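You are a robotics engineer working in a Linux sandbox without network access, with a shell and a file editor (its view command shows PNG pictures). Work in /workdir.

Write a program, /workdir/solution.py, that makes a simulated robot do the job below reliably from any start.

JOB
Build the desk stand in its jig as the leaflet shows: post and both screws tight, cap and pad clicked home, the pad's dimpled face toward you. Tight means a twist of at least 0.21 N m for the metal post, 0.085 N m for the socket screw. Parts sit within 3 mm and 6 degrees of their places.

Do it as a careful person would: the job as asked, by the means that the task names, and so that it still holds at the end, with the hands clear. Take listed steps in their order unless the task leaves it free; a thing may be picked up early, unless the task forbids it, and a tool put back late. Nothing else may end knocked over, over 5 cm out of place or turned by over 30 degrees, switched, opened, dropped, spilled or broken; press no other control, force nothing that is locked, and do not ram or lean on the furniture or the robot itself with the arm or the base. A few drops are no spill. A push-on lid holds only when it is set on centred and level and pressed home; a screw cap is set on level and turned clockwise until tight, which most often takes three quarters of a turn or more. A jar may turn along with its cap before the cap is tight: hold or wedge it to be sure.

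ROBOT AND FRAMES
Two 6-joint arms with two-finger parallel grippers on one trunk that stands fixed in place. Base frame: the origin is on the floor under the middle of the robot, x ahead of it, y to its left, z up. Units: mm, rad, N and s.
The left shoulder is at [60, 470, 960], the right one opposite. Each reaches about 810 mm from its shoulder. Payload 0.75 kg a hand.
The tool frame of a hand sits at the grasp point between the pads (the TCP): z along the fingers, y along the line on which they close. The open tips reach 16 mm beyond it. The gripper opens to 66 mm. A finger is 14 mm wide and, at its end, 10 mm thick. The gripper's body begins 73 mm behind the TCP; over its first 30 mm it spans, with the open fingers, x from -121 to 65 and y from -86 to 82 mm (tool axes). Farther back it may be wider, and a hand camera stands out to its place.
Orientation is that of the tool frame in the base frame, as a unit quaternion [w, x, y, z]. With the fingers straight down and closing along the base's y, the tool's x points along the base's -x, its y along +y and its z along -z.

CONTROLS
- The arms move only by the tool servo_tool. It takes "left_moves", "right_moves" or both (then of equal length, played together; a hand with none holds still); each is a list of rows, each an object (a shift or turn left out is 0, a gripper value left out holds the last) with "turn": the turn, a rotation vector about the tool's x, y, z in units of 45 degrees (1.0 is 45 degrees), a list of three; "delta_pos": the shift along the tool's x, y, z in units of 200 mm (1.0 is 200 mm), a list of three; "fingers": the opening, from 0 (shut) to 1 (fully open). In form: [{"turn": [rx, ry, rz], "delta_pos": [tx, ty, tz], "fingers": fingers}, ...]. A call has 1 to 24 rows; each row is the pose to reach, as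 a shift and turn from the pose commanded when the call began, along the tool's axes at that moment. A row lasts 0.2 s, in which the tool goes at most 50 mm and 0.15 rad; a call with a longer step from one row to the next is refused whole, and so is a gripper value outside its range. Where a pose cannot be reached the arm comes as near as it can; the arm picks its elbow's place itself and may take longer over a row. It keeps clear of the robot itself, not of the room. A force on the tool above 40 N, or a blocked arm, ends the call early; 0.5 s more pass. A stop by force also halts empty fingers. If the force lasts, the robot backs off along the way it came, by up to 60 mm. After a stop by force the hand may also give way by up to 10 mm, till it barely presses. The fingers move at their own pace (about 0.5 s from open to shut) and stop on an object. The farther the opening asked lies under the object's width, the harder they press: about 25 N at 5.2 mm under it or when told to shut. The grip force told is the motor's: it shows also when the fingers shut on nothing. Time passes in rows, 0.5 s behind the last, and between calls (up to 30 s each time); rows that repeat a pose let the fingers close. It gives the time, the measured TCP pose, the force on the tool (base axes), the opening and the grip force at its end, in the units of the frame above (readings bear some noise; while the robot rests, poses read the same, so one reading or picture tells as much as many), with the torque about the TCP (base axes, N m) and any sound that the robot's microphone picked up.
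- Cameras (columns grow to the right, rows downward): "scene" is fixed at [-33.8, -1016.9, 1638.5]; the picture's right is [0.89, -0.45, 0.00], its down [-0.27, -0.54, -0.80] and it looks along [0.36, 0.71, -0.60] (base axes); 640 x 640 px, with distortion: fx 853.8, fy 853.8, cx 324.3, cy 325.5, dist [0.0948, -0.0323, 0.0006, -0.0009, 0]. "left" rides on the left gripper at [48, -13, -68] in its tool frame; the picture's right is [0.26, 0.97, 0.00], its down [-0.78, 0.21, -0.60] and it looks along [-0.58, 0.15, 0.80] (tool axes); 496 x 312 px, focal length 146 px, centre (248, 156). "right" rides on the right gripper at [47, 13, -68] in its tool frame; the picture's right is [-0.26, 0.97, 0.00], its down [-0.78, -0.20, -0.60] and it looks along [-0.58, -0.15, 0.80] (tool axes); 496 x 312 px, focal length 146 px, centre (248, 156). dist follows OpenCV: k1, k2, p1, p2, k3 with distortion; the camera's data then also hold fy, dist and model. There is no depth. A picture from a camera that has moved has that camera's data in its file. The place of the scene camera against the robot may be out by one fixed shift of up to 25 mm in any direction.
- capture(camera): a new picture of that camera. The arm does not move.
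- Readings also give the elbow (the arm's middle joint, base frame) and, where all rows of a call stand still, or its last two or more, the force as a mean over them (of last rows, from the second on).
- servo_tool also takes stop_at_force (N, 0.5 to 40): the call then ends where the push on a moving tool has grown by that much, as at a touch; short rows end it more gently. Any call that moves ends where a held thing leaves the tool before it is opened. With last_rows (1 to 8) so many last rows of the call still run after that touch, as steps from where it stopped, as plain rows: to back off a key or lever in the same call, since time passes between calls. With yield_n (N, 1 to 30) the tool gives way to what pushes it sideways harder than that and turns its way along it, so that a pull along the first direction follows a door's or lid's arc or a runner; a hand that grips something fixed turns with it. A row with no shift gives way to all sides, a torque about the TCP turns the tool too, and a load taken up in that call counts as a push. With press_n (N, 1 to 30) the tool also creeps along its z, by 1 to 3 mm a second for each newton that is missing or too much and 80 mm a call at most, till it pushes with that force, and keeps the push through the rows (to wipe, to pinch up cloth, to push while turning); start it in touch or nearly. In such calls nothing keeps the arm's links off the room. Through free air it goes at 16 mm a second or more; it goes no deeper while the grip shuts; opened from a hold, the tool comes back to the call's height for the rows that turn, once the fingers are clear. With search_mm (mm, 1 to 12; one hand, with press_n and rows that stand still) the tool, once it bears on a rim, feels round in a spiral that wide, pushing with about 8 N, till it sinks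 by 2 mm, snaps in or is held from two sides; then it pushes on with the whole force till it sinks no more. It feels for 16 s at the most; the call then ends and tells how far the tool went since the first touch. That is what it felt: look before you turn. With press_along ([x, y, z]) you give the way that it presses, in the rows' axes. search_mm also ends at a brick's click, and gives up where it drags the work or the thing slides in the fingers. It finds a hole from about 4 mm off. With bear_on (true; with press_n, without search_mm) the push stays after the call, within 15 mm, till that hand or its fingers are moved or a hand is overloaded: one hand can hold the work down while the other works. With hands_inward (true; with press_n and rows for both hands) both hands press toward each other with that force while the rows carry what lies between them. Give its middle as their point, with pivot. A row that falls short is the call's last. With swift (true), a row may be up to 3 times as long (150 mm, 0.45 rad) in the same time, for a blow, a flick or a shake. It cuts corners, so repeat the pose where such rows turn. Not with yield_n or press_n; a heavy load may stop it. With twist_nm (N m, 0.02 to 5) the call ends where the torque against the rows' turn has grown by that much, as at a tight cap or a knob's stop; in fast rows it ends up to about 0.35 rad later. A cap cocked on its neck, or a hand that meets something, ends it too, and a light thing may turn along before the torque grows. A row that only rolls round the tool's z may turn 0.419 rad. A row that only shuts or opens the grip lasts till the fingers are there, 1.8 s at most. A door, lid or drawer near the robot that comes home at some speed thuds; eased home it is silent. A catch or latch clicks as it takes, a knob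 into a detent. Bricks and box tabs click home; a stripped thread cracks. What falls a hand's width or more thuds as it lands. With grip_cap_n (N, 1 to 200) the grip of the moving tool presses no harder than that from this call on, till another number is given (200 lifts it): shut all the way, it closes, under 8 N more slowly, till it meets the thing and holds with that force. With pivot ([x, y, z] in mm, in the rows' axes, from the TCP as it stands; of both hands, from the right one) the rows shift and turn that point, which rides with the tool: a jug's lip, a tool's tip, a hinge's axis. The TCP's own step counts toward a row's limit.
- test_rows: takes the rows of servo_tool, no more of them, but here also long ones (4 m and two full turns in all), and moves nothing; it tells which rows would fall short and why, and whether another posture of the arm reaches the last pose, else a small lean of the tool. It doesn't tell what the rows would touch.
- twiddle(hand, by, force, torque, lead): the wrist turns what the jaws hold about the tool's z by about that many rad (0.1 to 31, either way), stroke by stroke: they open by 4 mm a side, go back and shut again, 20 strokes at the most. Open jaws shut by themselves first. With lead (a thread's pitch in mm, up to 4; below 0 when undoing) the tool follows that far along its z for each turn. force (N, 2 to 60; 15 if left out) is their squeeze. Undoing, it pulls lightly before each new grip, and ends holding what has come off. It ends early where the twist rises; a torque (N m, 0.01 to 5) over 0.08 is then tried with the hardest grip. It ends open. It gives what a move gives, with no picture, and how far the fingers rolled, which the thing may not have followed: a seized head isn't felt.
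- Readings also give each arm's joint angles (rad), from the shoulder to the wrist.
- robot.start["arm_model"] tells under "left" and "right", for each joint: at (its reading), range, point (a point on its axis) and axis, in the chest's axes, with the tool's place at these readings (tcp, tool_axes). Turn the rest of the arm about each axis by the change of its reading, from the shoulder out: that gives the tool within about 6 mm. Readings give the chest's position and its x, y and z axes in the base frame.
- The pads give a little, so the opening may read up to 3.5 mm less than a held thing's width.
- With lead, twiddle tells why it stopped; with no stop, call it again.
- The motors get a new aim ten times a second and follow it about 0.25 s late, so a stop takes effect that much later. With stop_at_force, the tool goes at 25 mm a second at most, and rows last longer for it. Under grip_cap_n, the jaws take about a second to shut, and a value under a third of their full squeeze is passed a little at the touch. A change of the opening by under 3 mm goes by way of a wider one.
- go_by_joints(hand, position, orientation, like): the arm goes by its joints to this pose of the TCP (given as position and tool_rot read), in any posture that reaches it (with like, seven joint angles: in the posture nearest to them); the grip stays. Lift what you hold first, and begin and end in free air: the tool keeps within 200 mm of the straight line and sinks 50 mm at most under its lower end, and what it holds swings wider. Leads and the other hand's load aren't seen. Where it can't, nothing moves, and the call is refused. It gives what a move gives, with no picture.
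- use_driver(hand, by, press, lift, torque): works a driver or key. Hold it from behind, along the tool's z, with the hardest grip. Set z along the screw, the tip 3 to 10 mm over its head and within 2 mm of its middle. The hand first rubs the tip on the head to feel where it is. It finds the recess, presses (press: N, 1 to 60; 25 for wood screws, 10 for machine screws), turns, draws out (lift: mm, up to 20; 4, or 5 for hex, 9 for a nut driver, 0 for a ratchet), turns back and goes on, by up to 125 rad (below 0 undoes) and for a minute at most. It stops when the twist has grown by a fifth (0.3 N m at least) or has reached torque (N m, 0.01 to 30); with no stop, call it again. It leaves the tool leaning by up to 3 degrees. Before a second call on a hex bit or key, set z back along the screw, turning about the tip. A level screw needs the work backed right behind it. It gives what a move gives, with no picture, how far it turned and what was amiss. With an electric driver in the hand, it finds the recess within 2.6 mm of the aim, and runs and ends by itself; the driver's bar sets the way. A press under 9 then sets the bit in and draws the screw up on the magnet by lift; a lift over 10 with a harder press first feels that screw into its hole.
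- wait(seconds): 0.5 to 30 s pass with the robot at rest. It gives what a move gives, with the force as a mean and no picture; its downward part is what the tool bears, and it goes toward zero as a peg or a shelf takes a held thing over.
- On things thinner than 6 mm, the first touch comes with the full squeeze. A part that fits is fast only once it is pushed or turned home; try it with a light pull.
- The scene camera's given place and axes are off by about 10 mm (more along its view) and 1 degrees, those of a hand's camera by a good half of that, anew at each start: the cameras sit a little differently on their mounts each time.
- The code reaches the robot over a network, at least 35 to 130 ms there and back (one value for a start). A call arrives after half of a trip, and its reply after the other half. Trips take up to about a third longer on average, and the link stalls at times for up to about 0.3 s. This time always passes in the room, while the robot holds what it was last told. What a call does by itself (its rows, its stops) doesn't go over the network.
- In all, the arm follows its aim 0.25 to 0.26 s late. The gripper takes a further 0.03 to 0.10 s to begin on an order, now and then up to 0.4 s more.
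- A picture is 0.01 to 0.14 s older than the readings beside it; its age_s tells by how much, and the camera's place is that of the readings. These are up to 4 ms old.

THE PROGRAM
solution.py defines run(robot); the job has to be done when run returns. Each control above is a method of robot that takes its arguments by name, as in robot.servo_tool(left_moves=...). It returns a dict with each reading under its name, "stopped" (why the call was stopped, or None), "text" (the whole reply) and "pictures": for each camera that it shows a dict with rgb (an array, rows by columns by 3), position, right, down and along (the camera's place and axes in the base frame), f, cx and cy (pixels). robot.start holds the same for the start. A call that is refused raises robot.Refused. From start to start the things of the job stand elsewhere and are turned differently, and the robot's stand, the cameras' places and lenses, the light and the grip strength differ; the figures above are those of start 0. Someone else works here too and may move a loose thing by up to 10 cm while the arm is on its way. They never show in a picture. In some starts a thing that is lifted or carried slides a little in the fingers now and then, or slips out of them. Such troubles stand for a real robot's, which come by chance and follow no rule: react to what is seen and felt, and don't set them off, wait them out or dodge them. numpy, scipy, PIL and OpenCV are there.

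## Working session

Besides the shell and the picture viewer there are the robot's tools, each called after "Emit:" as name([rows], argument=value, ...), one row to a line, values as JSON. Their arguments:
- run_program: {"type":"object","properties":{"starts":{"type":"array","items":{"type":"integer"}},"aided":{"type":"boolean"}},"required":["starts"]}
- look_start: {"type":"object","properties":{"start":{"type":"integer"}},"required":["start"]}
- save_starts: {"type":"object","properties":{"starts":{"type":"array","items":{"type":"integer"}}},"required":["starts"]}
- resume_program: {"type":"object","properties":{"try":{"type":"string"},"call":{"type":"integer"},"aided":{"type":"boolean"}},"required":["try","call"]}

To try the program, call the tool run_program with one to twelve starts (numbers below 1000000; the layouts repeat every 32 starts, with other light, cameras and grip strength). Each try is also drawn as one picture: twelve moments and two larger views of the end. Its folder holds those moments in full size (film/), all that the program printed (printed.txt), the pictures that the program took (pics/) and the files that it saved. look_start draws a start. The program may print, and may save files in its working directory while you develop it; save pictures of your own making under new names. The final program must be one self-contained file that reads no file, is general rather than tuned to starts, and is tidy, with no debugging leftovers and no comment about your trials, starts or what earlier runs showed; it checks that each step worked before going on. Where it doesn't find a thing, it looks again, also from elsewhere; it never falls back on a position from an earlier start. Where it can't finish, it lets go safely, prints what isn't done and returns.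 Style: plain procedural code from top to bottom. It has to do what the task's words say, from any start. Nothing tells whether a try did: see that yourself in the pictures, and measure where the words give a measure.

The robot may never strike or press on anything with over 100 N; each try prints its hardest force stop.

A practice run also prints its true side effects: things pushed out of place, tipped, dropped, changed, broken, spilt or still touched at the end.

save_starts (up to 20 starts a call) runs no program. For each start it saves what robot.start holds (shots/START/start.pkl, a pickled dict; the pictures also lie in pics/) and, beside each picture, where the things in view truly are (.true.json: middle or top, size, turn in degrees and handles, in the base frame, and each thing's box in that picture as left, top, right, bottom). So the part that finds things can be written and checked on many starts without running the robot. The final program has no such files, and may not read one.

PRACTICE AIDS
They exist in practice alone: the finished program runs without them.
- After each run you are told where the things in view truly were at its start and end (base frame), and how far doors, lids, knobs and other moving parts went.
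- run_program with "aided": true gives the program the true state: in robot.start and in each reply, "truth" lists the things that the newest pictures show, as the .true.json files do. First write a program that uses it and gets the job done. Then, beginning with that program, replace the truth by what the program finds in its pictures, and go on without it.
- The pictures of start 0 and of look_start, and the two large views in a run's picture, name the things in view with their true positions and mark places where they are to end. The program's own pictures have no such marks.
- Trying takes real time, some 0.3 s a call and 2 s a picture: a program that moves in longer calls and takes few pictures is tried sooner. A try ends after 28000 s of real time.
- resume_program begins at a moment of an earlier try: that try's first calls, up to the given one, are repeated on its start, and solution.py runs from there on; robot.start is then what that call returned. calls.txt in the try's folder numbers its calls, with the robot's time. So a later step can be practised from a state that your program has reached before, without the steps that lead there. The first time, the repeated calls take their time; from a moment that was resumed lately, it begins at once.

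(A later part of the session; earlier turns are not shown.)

```bash
cd /workdir; cat src/p5_finding.py
```

```text
# ---------------------------------------------------------------- finding

CELL, SURE = 2., .36
GROUNDS, PERCHES = TABLE + np.array([0, 6, 8]), TABLE + np.array([4, 12, 18])
BENCH = (230, 810, -590, 430)
# Where the hands look from: x, y, heading and tilt in degrees.
STATIONS = {
    'right': [(340, -430, 0, 0), (340, -240, -20, 0), (340, -120, 30, 0), (340, 0, 0, 0), (440, -10, 35, 15), (440, -130, -10, 15),
              (520, -130, 20, 30), (440, -280, 20, 15), (540, -280, -15, 30), (640, -350, -25, 18), (650, -480, 25, 18),
              (550, -450, 0, 30), (440, -450, -20, 15)],
    'left': [(340, 340, 0, 0), (340, 190, 20, 0), (340, 60, -30, 0), (340, -30, 0, 0), (440, 0, -35, 15), (520, 50, -20, 30),
             (440, 130, 10, 15), (540, 180, 15, 30), (550, 330, 0, 30), (440, 320, -10, 15)]}
ACROSS = np.arange(-130, -49, 2.) * DEG
# How the tones (mat, dark, unlike all round it, and a constant) speak for a thing: on its top and round its foot.
TONES = dict.fromkeys(('foot', 'dome', 'sleeve', 'collar', 'cap', 'holder', 'pad'), ((0, 1, 0, 0), (0, -1, 0, 0)))
TONES.update(dict.fromkeys(FIXTURES, ((-1, -1, 0, 1), (1, 0, 0, -1))))
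TONES.update(dict.fromkeys(('post', 'weight', 'nylon', 'cup'), ((-1, -1, 0, 1), (0, -1, 0, 0))))
TONES.update(arm=((-1, 0, 0, 1), (1, 0, 0, -1)), screw=((0, 0, 3, 0), (0, -1, -1, 0)))


def recall(view):
    """Sets the arm's readings back to those of an earlier view and gives the camera's pose."""
    set_joints(view['hand'], view['joints'])
    return locate_camera(view['hand'])[0]


def tones_of(view):
    """For each pixel: how much it is mat, dark, and a small spot unlike its surroundings."""
    colour = cv2.GaussianBlur(view['rgb'].astype(np.float32), (0, 0), .6)
    green = (colour[..., 1] - colour[..., 0]) / (colour[..., 1] + 15)
    mat = view['free'] & (green > .25) & (colour[..., 1] > 70)
    mat_green, mat_light = (np.median(green[mat]), np.median(colour[mat, 1])) if mat.sum() > 300 else (.5, 160)
    dark = np.clip((.8 - colour[..., 1] / mat_light) / .25, 0, 1)
    usual = cv2.medianBlur(view['rgb'], 21)
    mat = np.clip(2 * green / mat_green - .6, 0, 1) * (1 - dark)
    odd = (np.clip(4 * abs(colour - usual).max(2) / (usual[..., 1] + mat_light / 4), 0, 1) * (1 - mat)).astype(np.float32)
    ends = [np.round(10 * np.array([np.cos(a), np.sin(a)])).astype(int) for a in np.arange(0, 180, 11.25) * DEG]
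    strokes = [cv2.line(np.zeros((21, 21), np.uint8), (10 - end).tolist(), (10 + end).tolist(), 1) for end in ends]
    spot = odd - np.max([cv2.morphologyEx(odd, cv2.MORPH_OPEN, stroke) for stroke in strokes], axis=0)
    return np.dstack([mat, dark, spot * (usual[..., 1] > .6 * mat_light), view['free']]).astype(np.float32)


def unexplained(view):
    """What a view shows beyond the known things: tones, with the plates passing for mat, and the rays through both ends of each edge."""
    camera, tones, shown = recall(view), tones_of(view), np.ones(view['free'].shape, np.uint8)

    def paint(image, name, solid, value):
        ahead = apply(invert(camera) @ pose_of(name), outline_of([solid]))
        if (ahead[:, 2] > 15).any():
            cv2.fillConvexPoly(image, cv2.convexHull(project(view, ahead[ahead[:, 2] > 15]).round().astype(np.int32)), value)
        return image

    for name in FIXTURES if 'rack' in things else ():
        tones[..., 0] = paint(tones[..., 0].copy(), name, SHAPES[name][0], 1)
    for name in things:
        for solid in SHAPES[kind_of(name)][name in FIXTURES:]:
            paint(shown, name, solid, 0)
    shown = cv2.erode(shown, np.ones((3, 3)))
    tones[..., 3] *= shown
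    rows, columns = np.nonzero(view['edges'].any(2) * shown)
    double = view['edges'][rows, columns] @ [1, 1j]
    pixels = np.array([np.c_[columns - k * np.sin(np.angle(double) / 2), rows + k * np.cos(np.angle(double) / 2)] for k in (0, 1)])
    rays = np.dstack([(pixels - view['centre']) / view['f'], np.ones(pixels.shape[:2])]) @ camera[:3, :3].T
    return dict(view, camera=camera, tones=(255 * tones.clip(0, 1)).astype(np.uint8), strengths=abs(double),
                slopes=rays[..., :2] @ [1, 1j] / np.maximum(-rays[..., 2], .05))


def plan_views(views, box, blur):
    views = [unexplained(view) for view in views]
    return functools.cache(lambda height: plan_view(views, height, box, blur))


def plan_view(views, height, box, blur):
    """The views' edges, as doubled angles, and their tones, laid on a level plane and averaged."""
    xs, ys = np.arange(box[0], box[1], CELL), np.arange(box[2], box[3], CELL)
    grid = np.dstack([*np.meshgrid(xs, ys, indexing='ij'), np.full((len(xs), len(ys)), height)]).astype(np.float32)
    edges, tones, cover = 0, 0, 1e-3
    for view in views:
        camera = view['camera']
        drop = np.float32(camera[2, 3] - height)
        start, end = camera[:2, 3] @ [1, 1j] + drop * view['slopes']
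        i, j = ((start.real - box[0]) / CELL).round().astype(int), ((start.imag - box[2]) / CELL).round().astype(int)
        on = (i >= 0) & (i < len(xs)) & (j >= 0) & (j < len(ys))
        marks = (view['strengths'] * (end - start) ** 2 / (abs(end - start) * CELL + 1e-9))[on]
        laid = np.dstack([np.bincount((i * len(ys) + j)[on], part, grid.size // 3).reshape(grid.shape[:2])
                          for part in (marks.real, marks.imag)]).astype(np.float32)
        ahead = apply(invert(camera).astype(np.float32), grid)
        shown = cv2.remap(view['tones'], *project(view, ahead).astype(np.float32).transpose(2, 0, 1), cv2.INTER_LINEAR) / np.float32(255)
        weight = shown[..., 3:] * np.clip(drop / np.linalg.norm(ahead, axis=2, keepdims=True), 0, 1) ** 4
        edges, tones, cover = edges + weight * widened(laid, blur / CELL), tones + weight * shown[..., :3], cover + weight
    return np.dstack([edges / (cover + .1), tones / (cover + [0, 0, .15])]).astype(np.float16)


@functools.cache
def template(kind, lying):
    """What a kind of thing shows in plan views: level edges with their weights, points on its top, points round its foot."""
    solids, radius, lie = SHAPES[kind], BALL[kind][1], LYING[kind] if lying else np.eye(4)
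    points, ways = edge_points(solids, apply(invert(lie), FREE * UP), max(2., radius / 9))
    eyes = apply(invert(lie), np.array([(150 * np.cos(a), 150 * np.sin(a), 300) for a in np.arange(6) * 60 * DEG]))
    weights = np.mean([~hidden(solids, points, eye, -.15) for eye in eyes], axis=0) ** 2
    points, ways = apply(lie, points), ways @ lie[:3, :3].T
    keep = (weights > .1) & (abs(ways[:, 2]) < .5)
    span, heights = np.linspace(-radius - 7, radius + 7, 41), np.arange(.5, top_of(kind, lie))
    floor = np.c_[np.repeat(span, 41), np.tile(span, 41), np.zeros(41 * 41)] + middle_of(kind, lie) * [1, 1, 0]
    away = np.array([clearance(solids, apply(invert(lie), floor + height * UP)) for height in heights])
    tops = (floor + np.outer(((away < 0) * heights[:, None]).max(0) + .5, UP))[away.min(0) < -min(1, heights[-1] / 4)]
    around = floor[(away.min(0) > 3) & (away.min(0) < 5 + radius / 12)]
    return (points[keep], ways[keep] @ [1, 1j, 0], weights[keep] / weights[keep].sum(),
            tops[::len(tops) // 25 + 1], around[::len(around) // 25 + 1])


def sightings(kind, plans, box, yaws, base=TABLE, count=4, lying=False):
    """The free places in a box where a kind of thing fits the plan views best: (merit, pose)."""
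    points, ways, weights, tops, around = template(kind, lying)
    border, shape = int(2 * BALL[kind][1] / CELL) + 8, plans(TABLE).shape[:2]

    @functools.cache
    def padded(height, layer):
        plan = plans(height).astype(np.float32)
        image = plan[..., layer] if layer < 2 else plan[..., 2:] @ np.float32(TONES[kind][layer - 2][:3]) + TONES[kind][layer - 2][3]
        return np.pad(image, border)

    def add(merit, points, yaw, layer, shares):
        cells = (points @ rot_z(yaw).T / CELL).round().astype(int) + border
        for (i, j, _), height, share in zip(cells, np.round((base + points[:, 2]) / 3) * 3, np.broadcast_to(shares, len(points))):
            cv2.scaleAdd(padded(height, layer)[i:i + shape[0], j:j + shape[1]], share, merit, merit)

    best, best_yaw = np.full(shape, -1, np.float32), np.zeros(shape)
    for yaw in yaws:
        merit = np.zeros(shape, np.float32)
        double = weights * (ways * np.exp(1j * yaw)) ** 2
        add(merit, points, yaw, 0, double.real)
        add(merit, points, yaw, 1, double.imag)
        add(merit, tops, yaw, 2, .3 / len(tops))
        add(merit, around, yaw, 3, .3 / len(around))
        best_yaw[merit > best] = yaw
        best = np.maximum(best, merit)
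    best[cv2.blur(mat_in(plans), (border, border)) < .15] = -1
    found = []
    for _ in range(80):
        i, j = np.unravel_index(best.argmax(), shape)
        pose = at(box[0] + i * CELL, box[2] + j * CELL, base, best_yaw[i, j]) @ (LYING[kind] if lying else np.eye(4))
        if (ground(middle_of(kind, pose)) == base or base in PERCHES) and has_room(kind, pose):
            found.append((best[i, j], pose))
        cv2.circle(best, (int(j), int(i)), 7, -1, -1)
        if len(found) == count:
            break
    return found


def mat_in(plans):
    return plans(TABLE)[..., 2].astype(np.float32)


def ground(point):
    """The height of the table or of the plate that lies at a point."""
    for name in FIXTURES:
        plate = SHAPES[name][0]
        if name in things and clearance([plate], apply(invert(pose_of(name)), point) * [1, 1, 0]) < 1.5:
            return TABLE + plate[4]
    return TABLE


def grounded(name, pose):
    """The pose in which a part rests on the ground at its place."""
    pose = levelled(name, pose)
    return raised(pose, ground(middle_of(name, pose)) - apply(pose, OUTLINE[kind_of(name)])[:, 2].min())


def has_room(name, pose):
    """Whether a thing at a pose stays clear of all other known things; a part may lie over a plate."""
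    points = np.vstack([apply(pose, OUTLINE[kind_of(name)]), middle_of(name, pose)])
    points[:, 2] = np.maximum(points[:, 2], TABLE + (2.5 if name in FIXTURES else 9.5))
    return room_round(points, [name]).min() > -2


def refine(views, names, least=.3):
    for view in views:
        recall(view)
        for name in names:
            track(view, name, least)


def find_jig(views):
    box, found = (230, 620, -400, 220), []
    for view in views:
        if view['middling']:
            found += [(*best, recall(view)) for best in sightings('jig', plan_views([view], box, 5), box, ACROSS[::2], count=1)]
    _, pose, camera = max(found, key=lambda best: best[0])
    put('jig', None, pose, spread(20, .1, .1, 5))
    refine(sorted(views, key=lambda view: np.linalg.norm(recall(view)[:2, 3] - camera[:2, 3])), ['jig'], .35)


def find_fixtures(plans):
    find_leaflet(mat_in(plans))
    for name in FIXTURES[1:]:
        put(name, None, sightings(name, plans, BENCH, ACROSS, count=1)[0][1], spread(4, .1, .1, 2))


def find_leaflet(mat):
    cells, found = np.dstack(np.mgrid[-125:126, -125:126, :1][..., 0]) * CELL, []
    for yaw in np.arange(-105, -74) * DEG:
        local = cells @ rot_z(yaw)
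        away = clearance([block(0, 50, -1, 1, 420, 100)], local)
        inside, rim = away < 0, (away > 0) & (away < 12) & (local[..., 1] < 30)
        merit = cv2.filter2D(mat, -1, rim / rim.sum() - inside / inside.sum())
        i, j = np.unravel_index(merit.argmax(), merit.shape)
        found.append((merit[i, j], at(BENCH[0] + i * CELL, BENCH[2] + j * CELL, TABLE, yaw)))
    state['leaflet'] = max(found, key=lambda best: best[0])[1]


def backing(name, pose, views, doubt=(2.5, 5)):
    """How well the nearest views bear out a part at a pose, give or take a doubt."""
    supports = []
    for view in sorted(views, key=lambda view: np.linalg.norm(recall(view)[:3, 3] - pose[:3, 3])):
        found = match(view, recall(view), name, pose, shift_doubt(name, pose, *doubt))
        supports += [found['support']] if found else []
        if len(supports) == 4:
            break
    return sum(supports) / max(len(supports), min(len(views), 2))


def likely_poses(name, views, plans, box, fallen=False):
    """The places where the views show a loose part, from the best on: (merit, pose). A fallen one may be perched on something."""
    kind = kind_of(name)
    things.pop(name, None)
    counts = (12, 12, 10) if kind == 'screw' else (5,) if not fallen else (4, 2, 2) if kind in SMALL else (4, 2, 2, 2, 2, 2)
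    found = [(merit + 1.5 * backing(name, pose, views, (2.5, 5, 4 if base in PERCHES else .1)), pose)
             for lying in {False, fallen and kind in LYING} for base, count in zip([*GROUNDS, *PERCHES], counts)
             for merit, pose in sightings(kind, plans, box, [0] if kind in ROUND and not lying else ANY_WAY, base, count, lying)]
    ranked = []
    for merit, pose in sorted(found, key=lambda best: -best[0]):
        if all(apart(name, pose, name, other) > 12 for _, other in ranked):
            ranked.append((merit, pose))
    return ranked


def apart(name, pose, other, other_pose):
    return np.linalg.norm((middle_of(name, pose) - middle_of(other, other_pose))[:2])


def share_out(names, views, plans):
    """Gives parts that look alike the places that fit them best in all."""
    def worth(choice):
        pairs = itertools.combinations([(name, pose) for name, (_, pose) in zip(names, choice)], 2)
        return sum(merit for merit, _ in choice) - sum(apart(*a, *b) < 38 for a, b in pairs) * FREE

    choices = itertools.product(*[likely_poses(name, views, plans, BENCH) for name in names])
    for name, (_, pose) in zip(names, max(choices, key=worth, default=())):
        put_loose(name, pose)


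def tour(hand, stations, heights):
    """Takes a view from each station, at the first of some heights that is free."""
    park(OTHER[hand])
    views = []
    for x, y, heading, tilt in stations:
        poses = [within_reach(hand, tool_pose((x, y, height), heading * DEG, tilt * DEG), 584) for height in heights]
        for T in [T for T in poses if can_be_at(hand, T)][:1]:
            travel(hand, T, gap=OPENING)
            views.append(dict(snapshot(hand), middling=x < 400 and abs(y) < 130))
            track_all(views[-1], None)
    return views


def can_be_at(hand, T):
    return joints_allow(hand, T) and arm_room(hand, [T], OPENING)[0] > 8


def peek(point, aside):
    """Takes a hand to a close look at a point, from aside by an angle. Gives that view in a list, or no view."""
    choices = []
    for hand, turn, tilt, back in itertools.product(HANDS, np.arange(-120, 121, 30) * DEG, np.arange(0, 49, 12) * DEG, (25, 50, 80, 120)):
        out = point - SHOULDER[hand]
        cost = back / 25 + (tilt / .5) ** 2 + ((turn - aside) / .5) ** 2 + np.linalg.norm(out) / 100
        choices.append((cost, hand, tool_pose(point, np.arctan2(out[1], out[0]) + turn, tilt) @ at(z=-back)))
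    for cost, hand, T in sorted(choices, key=lambda choice: choice[0]):
        if can_be_at(hand, T) and room_round(np.linspace(apply(T, MOUNT[hand][:3, 3]), point, 20)[:-4]).min() > 0:
            park(OTHER[hand])
            travel(hand, T, gap=OPENING)
            view = snapshot(hand)
            track_all(view, None)
            return [view]
    return []


def lies_like(name, pose):
    """A pose, and for a part that can fall over the ways it may stand or lie at that place."""
    if kind_of(name) not in LYING:
        return [pose]
    middle = middle_of(name, pose)
    place = at(*middle[:2], ground(middle))
    return [pose, place] + [place @ at(yaw=yaw) @ LYING[kind_of(name)] for yaw in ANY_WAY[::4]]


def seen_close(name, guesses, height=.1):
    """Looks closely from two sides at a place where a part may be in one of some poses. Keeps the pose that the views bear out."""
    point = np.r_[middle_of(name, guesses[0])[:2], max(top_of(name, pose) for pose in guesses)]
    views, small = peek(point, -.6) + peek(point, .6), kind_of(name) in SMALL
    if views:
        pose = max(guesses, key=lambda pose: backing(name, pose, views, (4, 10, height)))
        put_loose(name, pose, height if height > 1 else 3 if small else 5)
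        refine(views, [name])
        pose, flat = pose_of(name), grounded(name, pose_of(name))
        if height < 1 and abs(flat - pose)[2, 3] < (12 if small else 3.5) and (small or lean_of(name, pose) < ASKEW):
            put_loose(name, flat)
            refine(views, [name])
        if backing(name, pose_of(name), views, (1, 2, height)) < SURE or height < 1 and not has_room(name, pose_of(name)):
            del things[name]
    take_reply(state['reply'])
    return name in things


def survey():
    """Looks over the bench with both hands and finds everything on it. The screws are so small that they need a close look."""
    things.clear()
    places = find_things([view for hand in HANDS for view in tour(hand, STATIONS[hand], [975])])[:10]
    take_reply(state['reply'])
    empty = []
    for name in SCREWS:
        while places and not seen_close(name, lies_like(name, places[0])):
            empty.append(places.pop(0))
        del places[:1]
    state['lost'].update(zip([name for name in SCREWS if name not in things], empty))


def find_things(views):
    """Places the fixtures and the larger parts. Gives the likely places of the screws."""
    find_jig(views)
    find_fixtures(plan_views(views, BENCH, 2.5))
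    refine(views, FIXTURES, .35)
    put('pad', 'rack', at(z=9), spread(1.5, .3, 1, 1.5))
    for k, number in enumerate('12'):
        put('weight' + number, 'tray', at(-47.5 + 95 * k, 0, 16), spread(.6, .2, .1, 0))
        put('nylon' + number, 'board', at(BOARD_POSTS[k], 0, 16), spread(.4, .2, .1, 0))
        put('cup' + number, 'board', at(BOARD_POSTS[k + 2], 0, 16), spread(.5, .2, .1, 0))
    plans = plan_views(views, BENCH, 2)
    for names in (('dome', 'foot'), ('sleeve', 'post', 'collar', 'cap'), ('arm', 'holder')):
        share_out(names, views, plans)
    refine(views, list(things))
    plans = plan_views(views, BENCH, 1.6)
    state['mat'] = mat_in(plans)
    for name in NAMES[len(FIXTURES):]:
        if name in things and things[name]['on'] is None:
            cells = (apply(pose_of(name), OUTLINE[kind_of(name)])[:, :2] - BENCH[::2]) / CELL
            cv2.fillConvexPoly(state['mat'], cv2.convexHull(cells[:, ::-1].round().astype(np.int32)), 1)
    return [pose for _, pose in likely_poses(SCREWS[0], views, plans, BENCH)]
```

```bash
cd /workdir; sed -n 1,340p src/p6_handling.py
```

```text
# ---------------------------------------------------------------- choosing a grip

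ALL_ROUND, LENGTHWISE, CROSSWISE = range(24), (0, 12), (6, 18)
# Where a part may be pinched: along it, the fingertips' height on it, its width there, the headings, the cost.
GRIPS = {
    'foot': [(0, 16, 15.6, ALL_ROUND, 0)],
    'weight': [(0, .3, 56, ALL_ROUND, 0)],
    'dome': [(0, 25, 39, ALL_ROUND, 0)],
    'post': [(0, 63, 32, ALL_ROUND, 0), (0, 91, 21.2, ALL_ROUND, 1)],
    'sleeve': [(0, 59, 40, ALL_ROUND, 0)],
    'collar': [(0, 3, 42, ALL_ROUND, 0), (50, 19, 10.2, ALL_ROUND, 30)],
    'cap': [(0, 2, 39.2, ALL_ROUND, 0)],
    'nylon': [(0, -6, 24, ALL_ROUND, 0), (0, -2.5, 24, ALL_ROUND, 1), (0, .3, 24, ALL_ROUND, 3)],
    'arm': [(35, 2, 17.5, LENGTHWISE, 0), (89, 19, 10.2, ALL_ROUND, 30)],
    'cup': [(0, .6, 22, ALL_ROUND, 0)],
    'screw': [(0, 12, 9.6, ALL_ROUND, 0)],
    'holder': [(34, 13, 17.5, LENGTHWISE, 0), (0, 2, 24, ALL_ROUND, 2), (34, 17, 24, CROSSWISE, 3), (34, 20, 26, ALL_ROUND, 30)],
    'pad': [(0, 90, 8, LENGTHWISE, 0), (0, 70, 8, LENGTHWISE, 1)],
}
LYING_GRIPS = {'post': [(-3, 9, 32, LENGTHWISE, 0)], 'sleeve': [(0, 13, 40, LENGTHWISE, 0)],
               'screw': [(6, .8, 9.6, LENGTHWISE, 0), (.2, .8, 18.5, CROSSWISE, 6)]}
SQUEEZE = {'nylon': 6}
# A block that is pinched askew may turn in the fingers as far as its narrow side.
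NARROWEST = {'holder': 17.5}
# Where each part ends: on what, where on it, how far above that its way is free, and where it begins to fit closely.
SEATS = {
    'foot': ('jig', at(z=8), 5, 5),
    'weight1': ('foot', at(z=4), 48, 31),
    'weight2': ('foot', at(z=10), 42, 25),
    'dome': ('foot', at(z=4), 48, 18.5),
    'post': ('foot', at(z=42), 10, 10),
    'sleeve': ('post', at(), 111, 81),
    'collar': ('post', at(z=81.7), 30, 30),
    'cap': ('post', at(z=102), 9, 9),
    'nylon1': ('collar', at(50, 0, 12), 19, 19),
    'arm': ('collar', at(50, 0, 14), 17, 17),
    'cup1': ('arm', at(z=13.3), 4.4, 4.4),
    'nylon2': ('arm', at(89, 0, 13.3), 19, 19),
    'screw1': ('cup1', at(z=.2), 6, 5.7),
    'holder': ('arm', at(89, 0, 15.3), 17, 17),
    'cup2': ('holder', at(z=13.3), 4.4, 4.4),
    'screw2': ('cup2', at(z=.2), 6, 5.7),
    'pad': ('holder', at(34, 0, 11.5), 20.5, 20.5),
}
HEADINGS = np.arange(0, 360, 15) * DEG
TILTS = np.array([0, 6, 12, 18, 24, 30, 36, 42, 48, 55, 62, -12, -24, -36]) * DEG
RELAY_COST = 5
# How much wider than a part the fingers open: as a rule, and where room is short.
SPARES = (18, 8)


def seat_of(name):
    """Where a part is to end, turned as the jig is."""
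    base, place = SEATS[name][:2]
    T, jig = pose_of(base) @ place, pose_of('jig')
    if name in FORKS:
        way = apply(jig, FORKS[name]) - T[:3, 3]
        return at(*T[:3, 3], np.arctan2(way[1], way[0]))
    return T @ at(yaw=yaw_of(jig) - yaw_of(T))


def lift_for(name):
    return 45 if name == 'pad' else 25


@functools.cache
def grips_of(kind, lying):
    """The tool's poses on a part, its widths and the costs, in rows that differ only by a turn about the part's axis."""
    grips, widths, costs = [], [], []
    for along, tips, width, headings, cost in (LYING_GRIPS if lying else GRIPS)[kind]:
        fingers = np.vstack([finger_points(FINGER_POINTS, side, width + 4) for side in (-1, 1)])
        for tilt, ahead in itertools.product(TILTS, HEADINGS[list(headings)] if lying else [0]):
            point = np.array([along, 0, tips + 6.8 * np.cos(tilt) + 4.3 * abs(np.sin(tilt))])
            grips.append([at(yaw=turn) @ invert(LYING[kind]) @ tool_pose(point, ahead, tilt) if lying else tool_pose(point, turn, tilt)
                          for turn in HEADINGS])
            widths.append(width)
            costs.append([cost + (tilt / .5) ** 2 if (lying or k in headings) and clearance(SHAPES[kind], apply(grip, fingers)).min() > 0
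                          else FREE for k, grip in enumerate(grips[-1])])
    return np.array(grips), widths, np.array(costs)


def grips_on(name):
    return grips_of(kind_of(name), kind_of(name) in LYING and is_lying(pose_of(name)))


def resting(name):
    """How a part lies: level, unless it is clearly askew."""
    pose = pose_of(name)
    return pose if lean_of(name, pose) > ASKEW and kind_of(name) not in SMALL and name not in state['built'] else levelled(name, pose)


def grip_room(name, hand, poses, gap, lift):
    return np.minimum(*(arm_room(hand, [raised(T, up) for T in poses], min(OPENING, gap), [name]) for up in (0, lift)))


def efforts(name, pose, lift=25, spares=SPARES):
    """For each hand and grip, what it costs to hold a part at a pose and to lift it from there; FREE where it can't."""
    grips, widths, own = grips_on(name)
    costs = np.full((len(HANDS), *own.shape), FREE)
    for h, hand in enumerate(HANDS):
        for row, poses in enumerate(pose @ grips):
            able = [k for k, T in enumerate(poses)
                    if own[row, k] < FREE and abs(T[2, 1]) < .3 and joints_allow(hand, T) and joints_allow(hand, raised(T, lift))]
            for narrow, spare in enumerate(spares):
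                room = grip_room(name, hand, poses[able], widths[row] + spare, lift) if able else []
                for k, free in zip(able, room):
                    q, far = joints_for(hand, poses[k]), max(0, stretch(hand, poses[k]) - 545)
                    if free > -2.5 * narrow:
                        costs[h, row, k] = ((q[5] / 2.2) ** 2 + (q[3] / .8) ** 2 + (far / 25) ** 2 + 8 * abs(poses[k, 2, 1])
                                            + (6 / (free + 1) if free > 0 else 6 - 8 * free) + 6 * narrow)
                able = [k for k, free in zip(able, room) if -8 < free <= 0]
    return costs


def best_way(name, taking, giving=0., precise=True):
    """The cheapest hand and grip for a carry. A round part may arrive at any turn; a precise carry wants a view from above."""
    grips, widths, own = grips_on(name)
    giving = giving + np.zeros_like(taking)
    if precise:
        eyes = (grips @ MOUNT['right'])[..., :3, 3]
        giving += own + (np.arctan2(np.hypot(eyes[..., 0], eyes[..., 1]), eyes[..., 2]) / .7) ** 2
    taking = taking + (0 if precise else np.minimum(own, 2 + own / 8))
    total = taking + (giving.min(2, keepdims=True) if kind_of(name) in ROUND else giving)
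    h, row, k = np.unravel_index(total.argmin(), total.shape)
    turn = HEADINGS[giving[h, row].argmin()] - HEADINGS[k] if kind_of(name) in ROUND else 0
    return {'cost': total[h, row, k], 'hand': HANDS[h], 'grip': grips[row, k], 'width': widths[row], 'turn': turn, 'spot': None}


def cheapest(name, ways):
    way = min(ways, key=lambda way: way['cost'])
    if way['cost'] >= FREE / 2:
        raise RuntimeError('no grip reaches the ' + name)
    return way


def free_spots(name):
    """Places on the mat, clear of everything, that lie well for one hand or for both."""
    kind = kind_of(name)
    points = np.array([(x, y, TABLE + 9) for x in range(260, 540, 15) for y in range(-450, 400, 15)], float)
    radius = 22 + np.hypot(*(apply(resting(name), OUTLINE[kind]) - middle_of(name, resting(name)))[:, :2].T).max()
    cells = ((points[:, :2] - BENCH[::2]) / CELL).astype(int)
    mat = cv2.blur(state['mat'], (int(radius),) * 2)[tuple(cells.T)]
    points = points[(mat > .8) & (room_round(points, [name]) > radius - 7) & (room_round(points - 8 * UP, [name]) > 8)]
    far = np.array([np.maximum(np.hypot(*(points - SHOULDER[hand])[:, :2].T), 400) for hand in HANDS])
    spots = []
    for order_of_merit in (far[0], far[1], far.max(0), far.max(0), far.max(0)):
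        apart = [p for p in points[np.argsort(order_of_merit)] if all(np.linalg.norm(p - other) > 70 for other in spots)]
        spots += apart[:1]
    return [at(x, y, TABLE) for x, y, _ in spots]


def relay(name, taking, spot, onward):
    """The way to a spot on the mat, with the cost of going on from there."""
    there = efforts(name, spot, lift_for(name))
    way = best_way(name, taking, there, False)
    return dict(way, spot=spot, cost=way['cost'] / 2 + RELAY_COST + onward(there))


def plan_raising(name):
    """The way to stand a fallen part up, or else to lay it so that this can be done."""
    taking, spots = efforts(name, resting(name)), free_spots(name)
    standing = [efforts(name, spot) for spot in spots]
    ways = [dict(best_way(name, taking, there, False), spot=spot) for spot, there in zip(spots, standing)]
    if all(way['cost'] > 3 * RELAY_COST for way in ways):
        ways += [relay(name, taking, spot @ at(yaw=yaw) @ LYING[kind_of(name)],
                       lambda there: best_way(name, there, np.min(standing, axis=0), False)['cost'])
                 for spot in spots[:3] for yaw in HEADINGS[::2]]
    return cheapest(name, ways or [{'cost': FREE}])


def plan_carry(name, direct=False, aside=False):
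    """The way to take a part to its seat, or else to a spot from which that goes better."""
    kind = kind_of(name)
    if kind in LYING and is_lying(pose_of(name)):
        return plan_raising(name)
    taking, lowest = efforts(name, resting(name), lift_for(name)), SEATS[name][3] - 8 if kind == 'nylon' else 2
    giving = 0 if aside else efforts(name, raised(seat_of(name), lowest), SEATS[name][2] + 10 - lowest, [7])
    ways = [best_way(name, taking, FREE if aside else giving)]
    if ways[0]['cost'] > (FREE / 2 if direct else RELAY_COST + (9 if kind == 'nylon' else 5)) and name != 'pad':
        ways += [relay(name, taking, spot @ at(yaw=yaw) @ at(*-BALL[kind][0][:2]), lambda there: best_way(name, there, giving)['cost'])
                 for spot in free_spots(name) for yaw in ([0] if kind in ROUND else HEADINGS[::3])]
    return cheapest(name, ways)


# ---------------------------------------------------------------- handling

HOVER, DRAG = 3., 40.
LIGHT, FIRM = 2.8, 3.6
# Where a part is tried on its seat, round by round: strides along the line of sight, where the doubt is greatest, and across it.
PECKS = (((0, 0), (0, 0), (1, 0), (-1, 0)),
         ((0, 0), (.5, .8), (-.5, -.8), (-.5, .8), (.5, -.8)),
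         ((0, 0), (2, 0), (-2, 0), (1.5, .8), (-1.5, -.8), (1.5, -.8), (-1.5, .8), (0, 1.6), (0, -1.6)))
STRIDES = {'screw': 1, 'pad': 1.7}
CREEP, SLIDE = np.array([.5, .1, .5, .5 * DEG, 3 * DEG, .5 * DEG]), np.array([2.5, .1, 2.5, 1.5 * DEG, 7 * DEG, 4 * DEG])


def grip_pose(name, way, height=0.):
    return within_reach(way['hand'], raised(resting(name) @ way['grip'], height))


def approach(name, way):
    """Brings the open hand over a part. Gives whether the part is there."""
    hand, loose, was = way['hand'], things[name]['on'] is None, pose_of(name)
    clear = top_of(name, was) - apply(grip_pose(name, way), PINCH)[2] + 7
    roomy = grip_room(name, hand, [grip_pose(name, way)], way['width'] + SPARES[0], 25)[0] > 1.5
    park(OTHER[hand])
    travel(hand, grip_pose(name, way, clear + 30), gap=min(OPENING, way['width'] + SPARES[0 if roomy else 1]))
    for side, turn in ((2.5, 2), (6, 10)):
        if loose:
            loosen_on_ground(name, side, turn)
        before = middle_of(name, pose_of(name))
        support = look(hand, name)
        if support > SURE or not loose:
            break
    if side > 5 and np.linalg.norm(middle_of(name, pose_of(name)) - before) > 8:
        return False
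    if support > .15:
        move(hand, grip_pose(name, way, clear + 6), pace=20)
        support = look(hand, name)
    return support > (SURE if loose else .25)


def grasp(name, way):
    """Takes the fingers down round a part and shuts them."""
    hand, slack = way['hand'], .65 if kind_of(name) in SMALL else 1.1
    height = pose_of(hand)[2, 3] - grip_pose(name, way)[2, 3]
    move(hand, grip_pose(name, way, height - 4), grip_pose(name, way, 3), pace=12)
    look(hand, name)
    settle(hand, grip_pose(name, way), PINCH, 1.2 * slack, slack, 5)
    for _ in range(3):
        set_gap(hand, 0, SQUEEZE.get(kind_of(name), 200))
        if gap_of(hand) < way['width'] + .5:
            break
    if not NARROWEST.get(name, way['width']) - 5 < gap_of(hand) < way['width'] + 4:
        open_and_rise(hand, way['width'])
        if name not in state['built']:
            lose(name, False)
        raise RuntimeError('the fingers missed the ' + name)


def pick(name, way):
    """Grasps a part and lifts it. The fingers centre it between them and set it upright in that direction."""
    hand, grip = way['hand'], way['grip']
    grasp(name, way)
    state['origin'] = dict(way, turn=0, spot=resting(name))
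    hand_over(name, hand)
    things[name]['width'] = NARROWEST.get(name, way['width'])
    pinch = at(*apply(grip, PINCH), np.arctan2(-grip[0, 1], grip[1, 1]))
    loosen(name, np.array([.7, 2, .4, 2 * DEG, 1.5 * DEG, 2 * DEG]), pinch)
    pin(name, pinch, hand, invert(grip) @ pinch, np.array([FREE, .2, FREE, .7 * DEG, FREE, FREE]))
    loosen(name, spread(0, 0, 7 * (kind_of(name) == 'nylon'), 14 * (name in NARROWEST) * abs(np.sin(2 * yaw_of(pinch)))), pinch)
    move(hand, within_reach(hand, raised(pose_of(hand), lift_for(name))), pace=10)
    look_at_load(hand)


def look_at_load(hand, jolt=1.):
    """Looks how the held part lies in the fingers. It creeps a little with each jolt, and with a full one it may have slid.

    Gives whether it shows about as well as at first.
    """
    name, view = held_by(hand), snapshot(hand)
    pinch = invert(things[name]['pose']) @ frame(p=PINCH)
    loosen(name, jolt * CREEP, pinch)
    loosen(name, spread(0, 0, 0, jolt * {'foot': 4, 'collar': 2}.get(name, 0)), frame(p=pinch[:3, 3]))
    if jolt == 1:
        cov, unmoved = state['cov'].copy(), support_of(view, name, FREE)
        loosen(name, SLIDE, pinch)
        if support_of(view, name, FREE) < unmoved + .05:
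            state['cov'] = cov
    support = track_all(view, name)
    return support > max(.25, .6 * things[name].setdefault('support', support))


def watch_load(hand, jolt=1.):
    if not look_at_load(hand, jolt) and held_by(hand) in ('collar', *FORKS):
        raise RuntimeError('the ' + held_by(hand) + ' has swung round in the fingers')


def bear_down(hand, push, way, held_up=0.):
    """Sinks by a way at most, until the hand is held up by a push. Gives the mm of command by which it is held up."""
    floor = apply(pose_of(hand), PINCH)[2] - way
    while held_up < push / STIFFNESS and way > 0:
        step = min(way + 1.5, 2 + push / STIFFNESS - held_up, 6)
        held_up += step - sink(hand, step)
        way = apply(pose_of(hand), PINCH)[2] - floor
    return held_up


def open_and_rise(hand, width):
    set_gap(hand, min(OPENING, width + 14))
    move(hand, within_reach(hand, raised(pose_of(hand), 35)), pace=12)


def set_down(name, way, detour=0):
    """Puts the held part on its spot. The pad has to find the slots of its rack."""
    hand, spot, clear = way['hand'], way['spot'], lift_for(name) - 22

    def over(height):
        return within_reach(hand, raised(spot, height) @ at(yaw=way['turn']) @ invert(things[name]['pose']))

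    travel(hand, over(lift_for(name) + detour))
    look_at_load(hand)
    for aside in (0, 1.5, -1.5, 3, -3) if name == 'pad' else (0,):
        move(hand, over(clear + 5), pace=10)
        settle(hand, over(clear) @ at(y=aside), PINCH, 1 if name == 'pad' else 3, 1.5, 3)
        bear_down(hand, LIGHT, 12)
        if pose_of(name)[2, 3] < spot[2, 3] + clear - 7:
            glide(hand, over(1) @ at(y=aside))
            break
    flat = levelled(name, pose_of(name))
    put_loose(name, raised(flat, spot[2, 3] - flat[2, 3]))
    open_and_rise(hand, way['width'])
    look(hand, name)


def make_room(name):
    """Draws the rack a little nearer by its pad, if a part stands hemmed in behind it."""
    rack = pose_of('rack')
    x, y, _ = apply(invert(rack), pose_of(name)[:3, 3])
    plate = apply(rack @ at(y=-DRAG), outline_of(SHAPES['rack'][:1]))
    if (not state['dragged'] and abs(x) < 150 and y > 25 and room_round(plate, ['rack', 'pad']).min() > 2
            and efforts(name, resting(name)).min() > 7):
        way = cheapest('pad', [best_way('pad', efforts('pad', resting('pad')))])
        hand, state['dragged'] = way['hand'], True
        approach('pad', way)
        grasp('pad', way)
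        start, pull = pose_of(hand), at(*-DRAG * rack[:3, 1])
        move(hand, raised(start, 4), raised(pull @ start, 4), raised(pull @ start, 1), pace=5)
        things['rack']['pose'] = at(*(pose_of(hand) - start)[:2, 3]) @ things['rack']['pose']
        loosen_on_ground('rack', 3, 3)
        loosen('pad', spread(1.5, .3, 1, 1))
        open_and_rise(hand, way['width'])
        look(hand, 'pad')


def over_seat(name, height):
    """The tool's pose that has the held part at a height over its seat; a round part keeps the turn that it has."""
    return seat_of(name) @ at(z=height, yaw=state['turn']) @ invert(things[name]['pose'])
```

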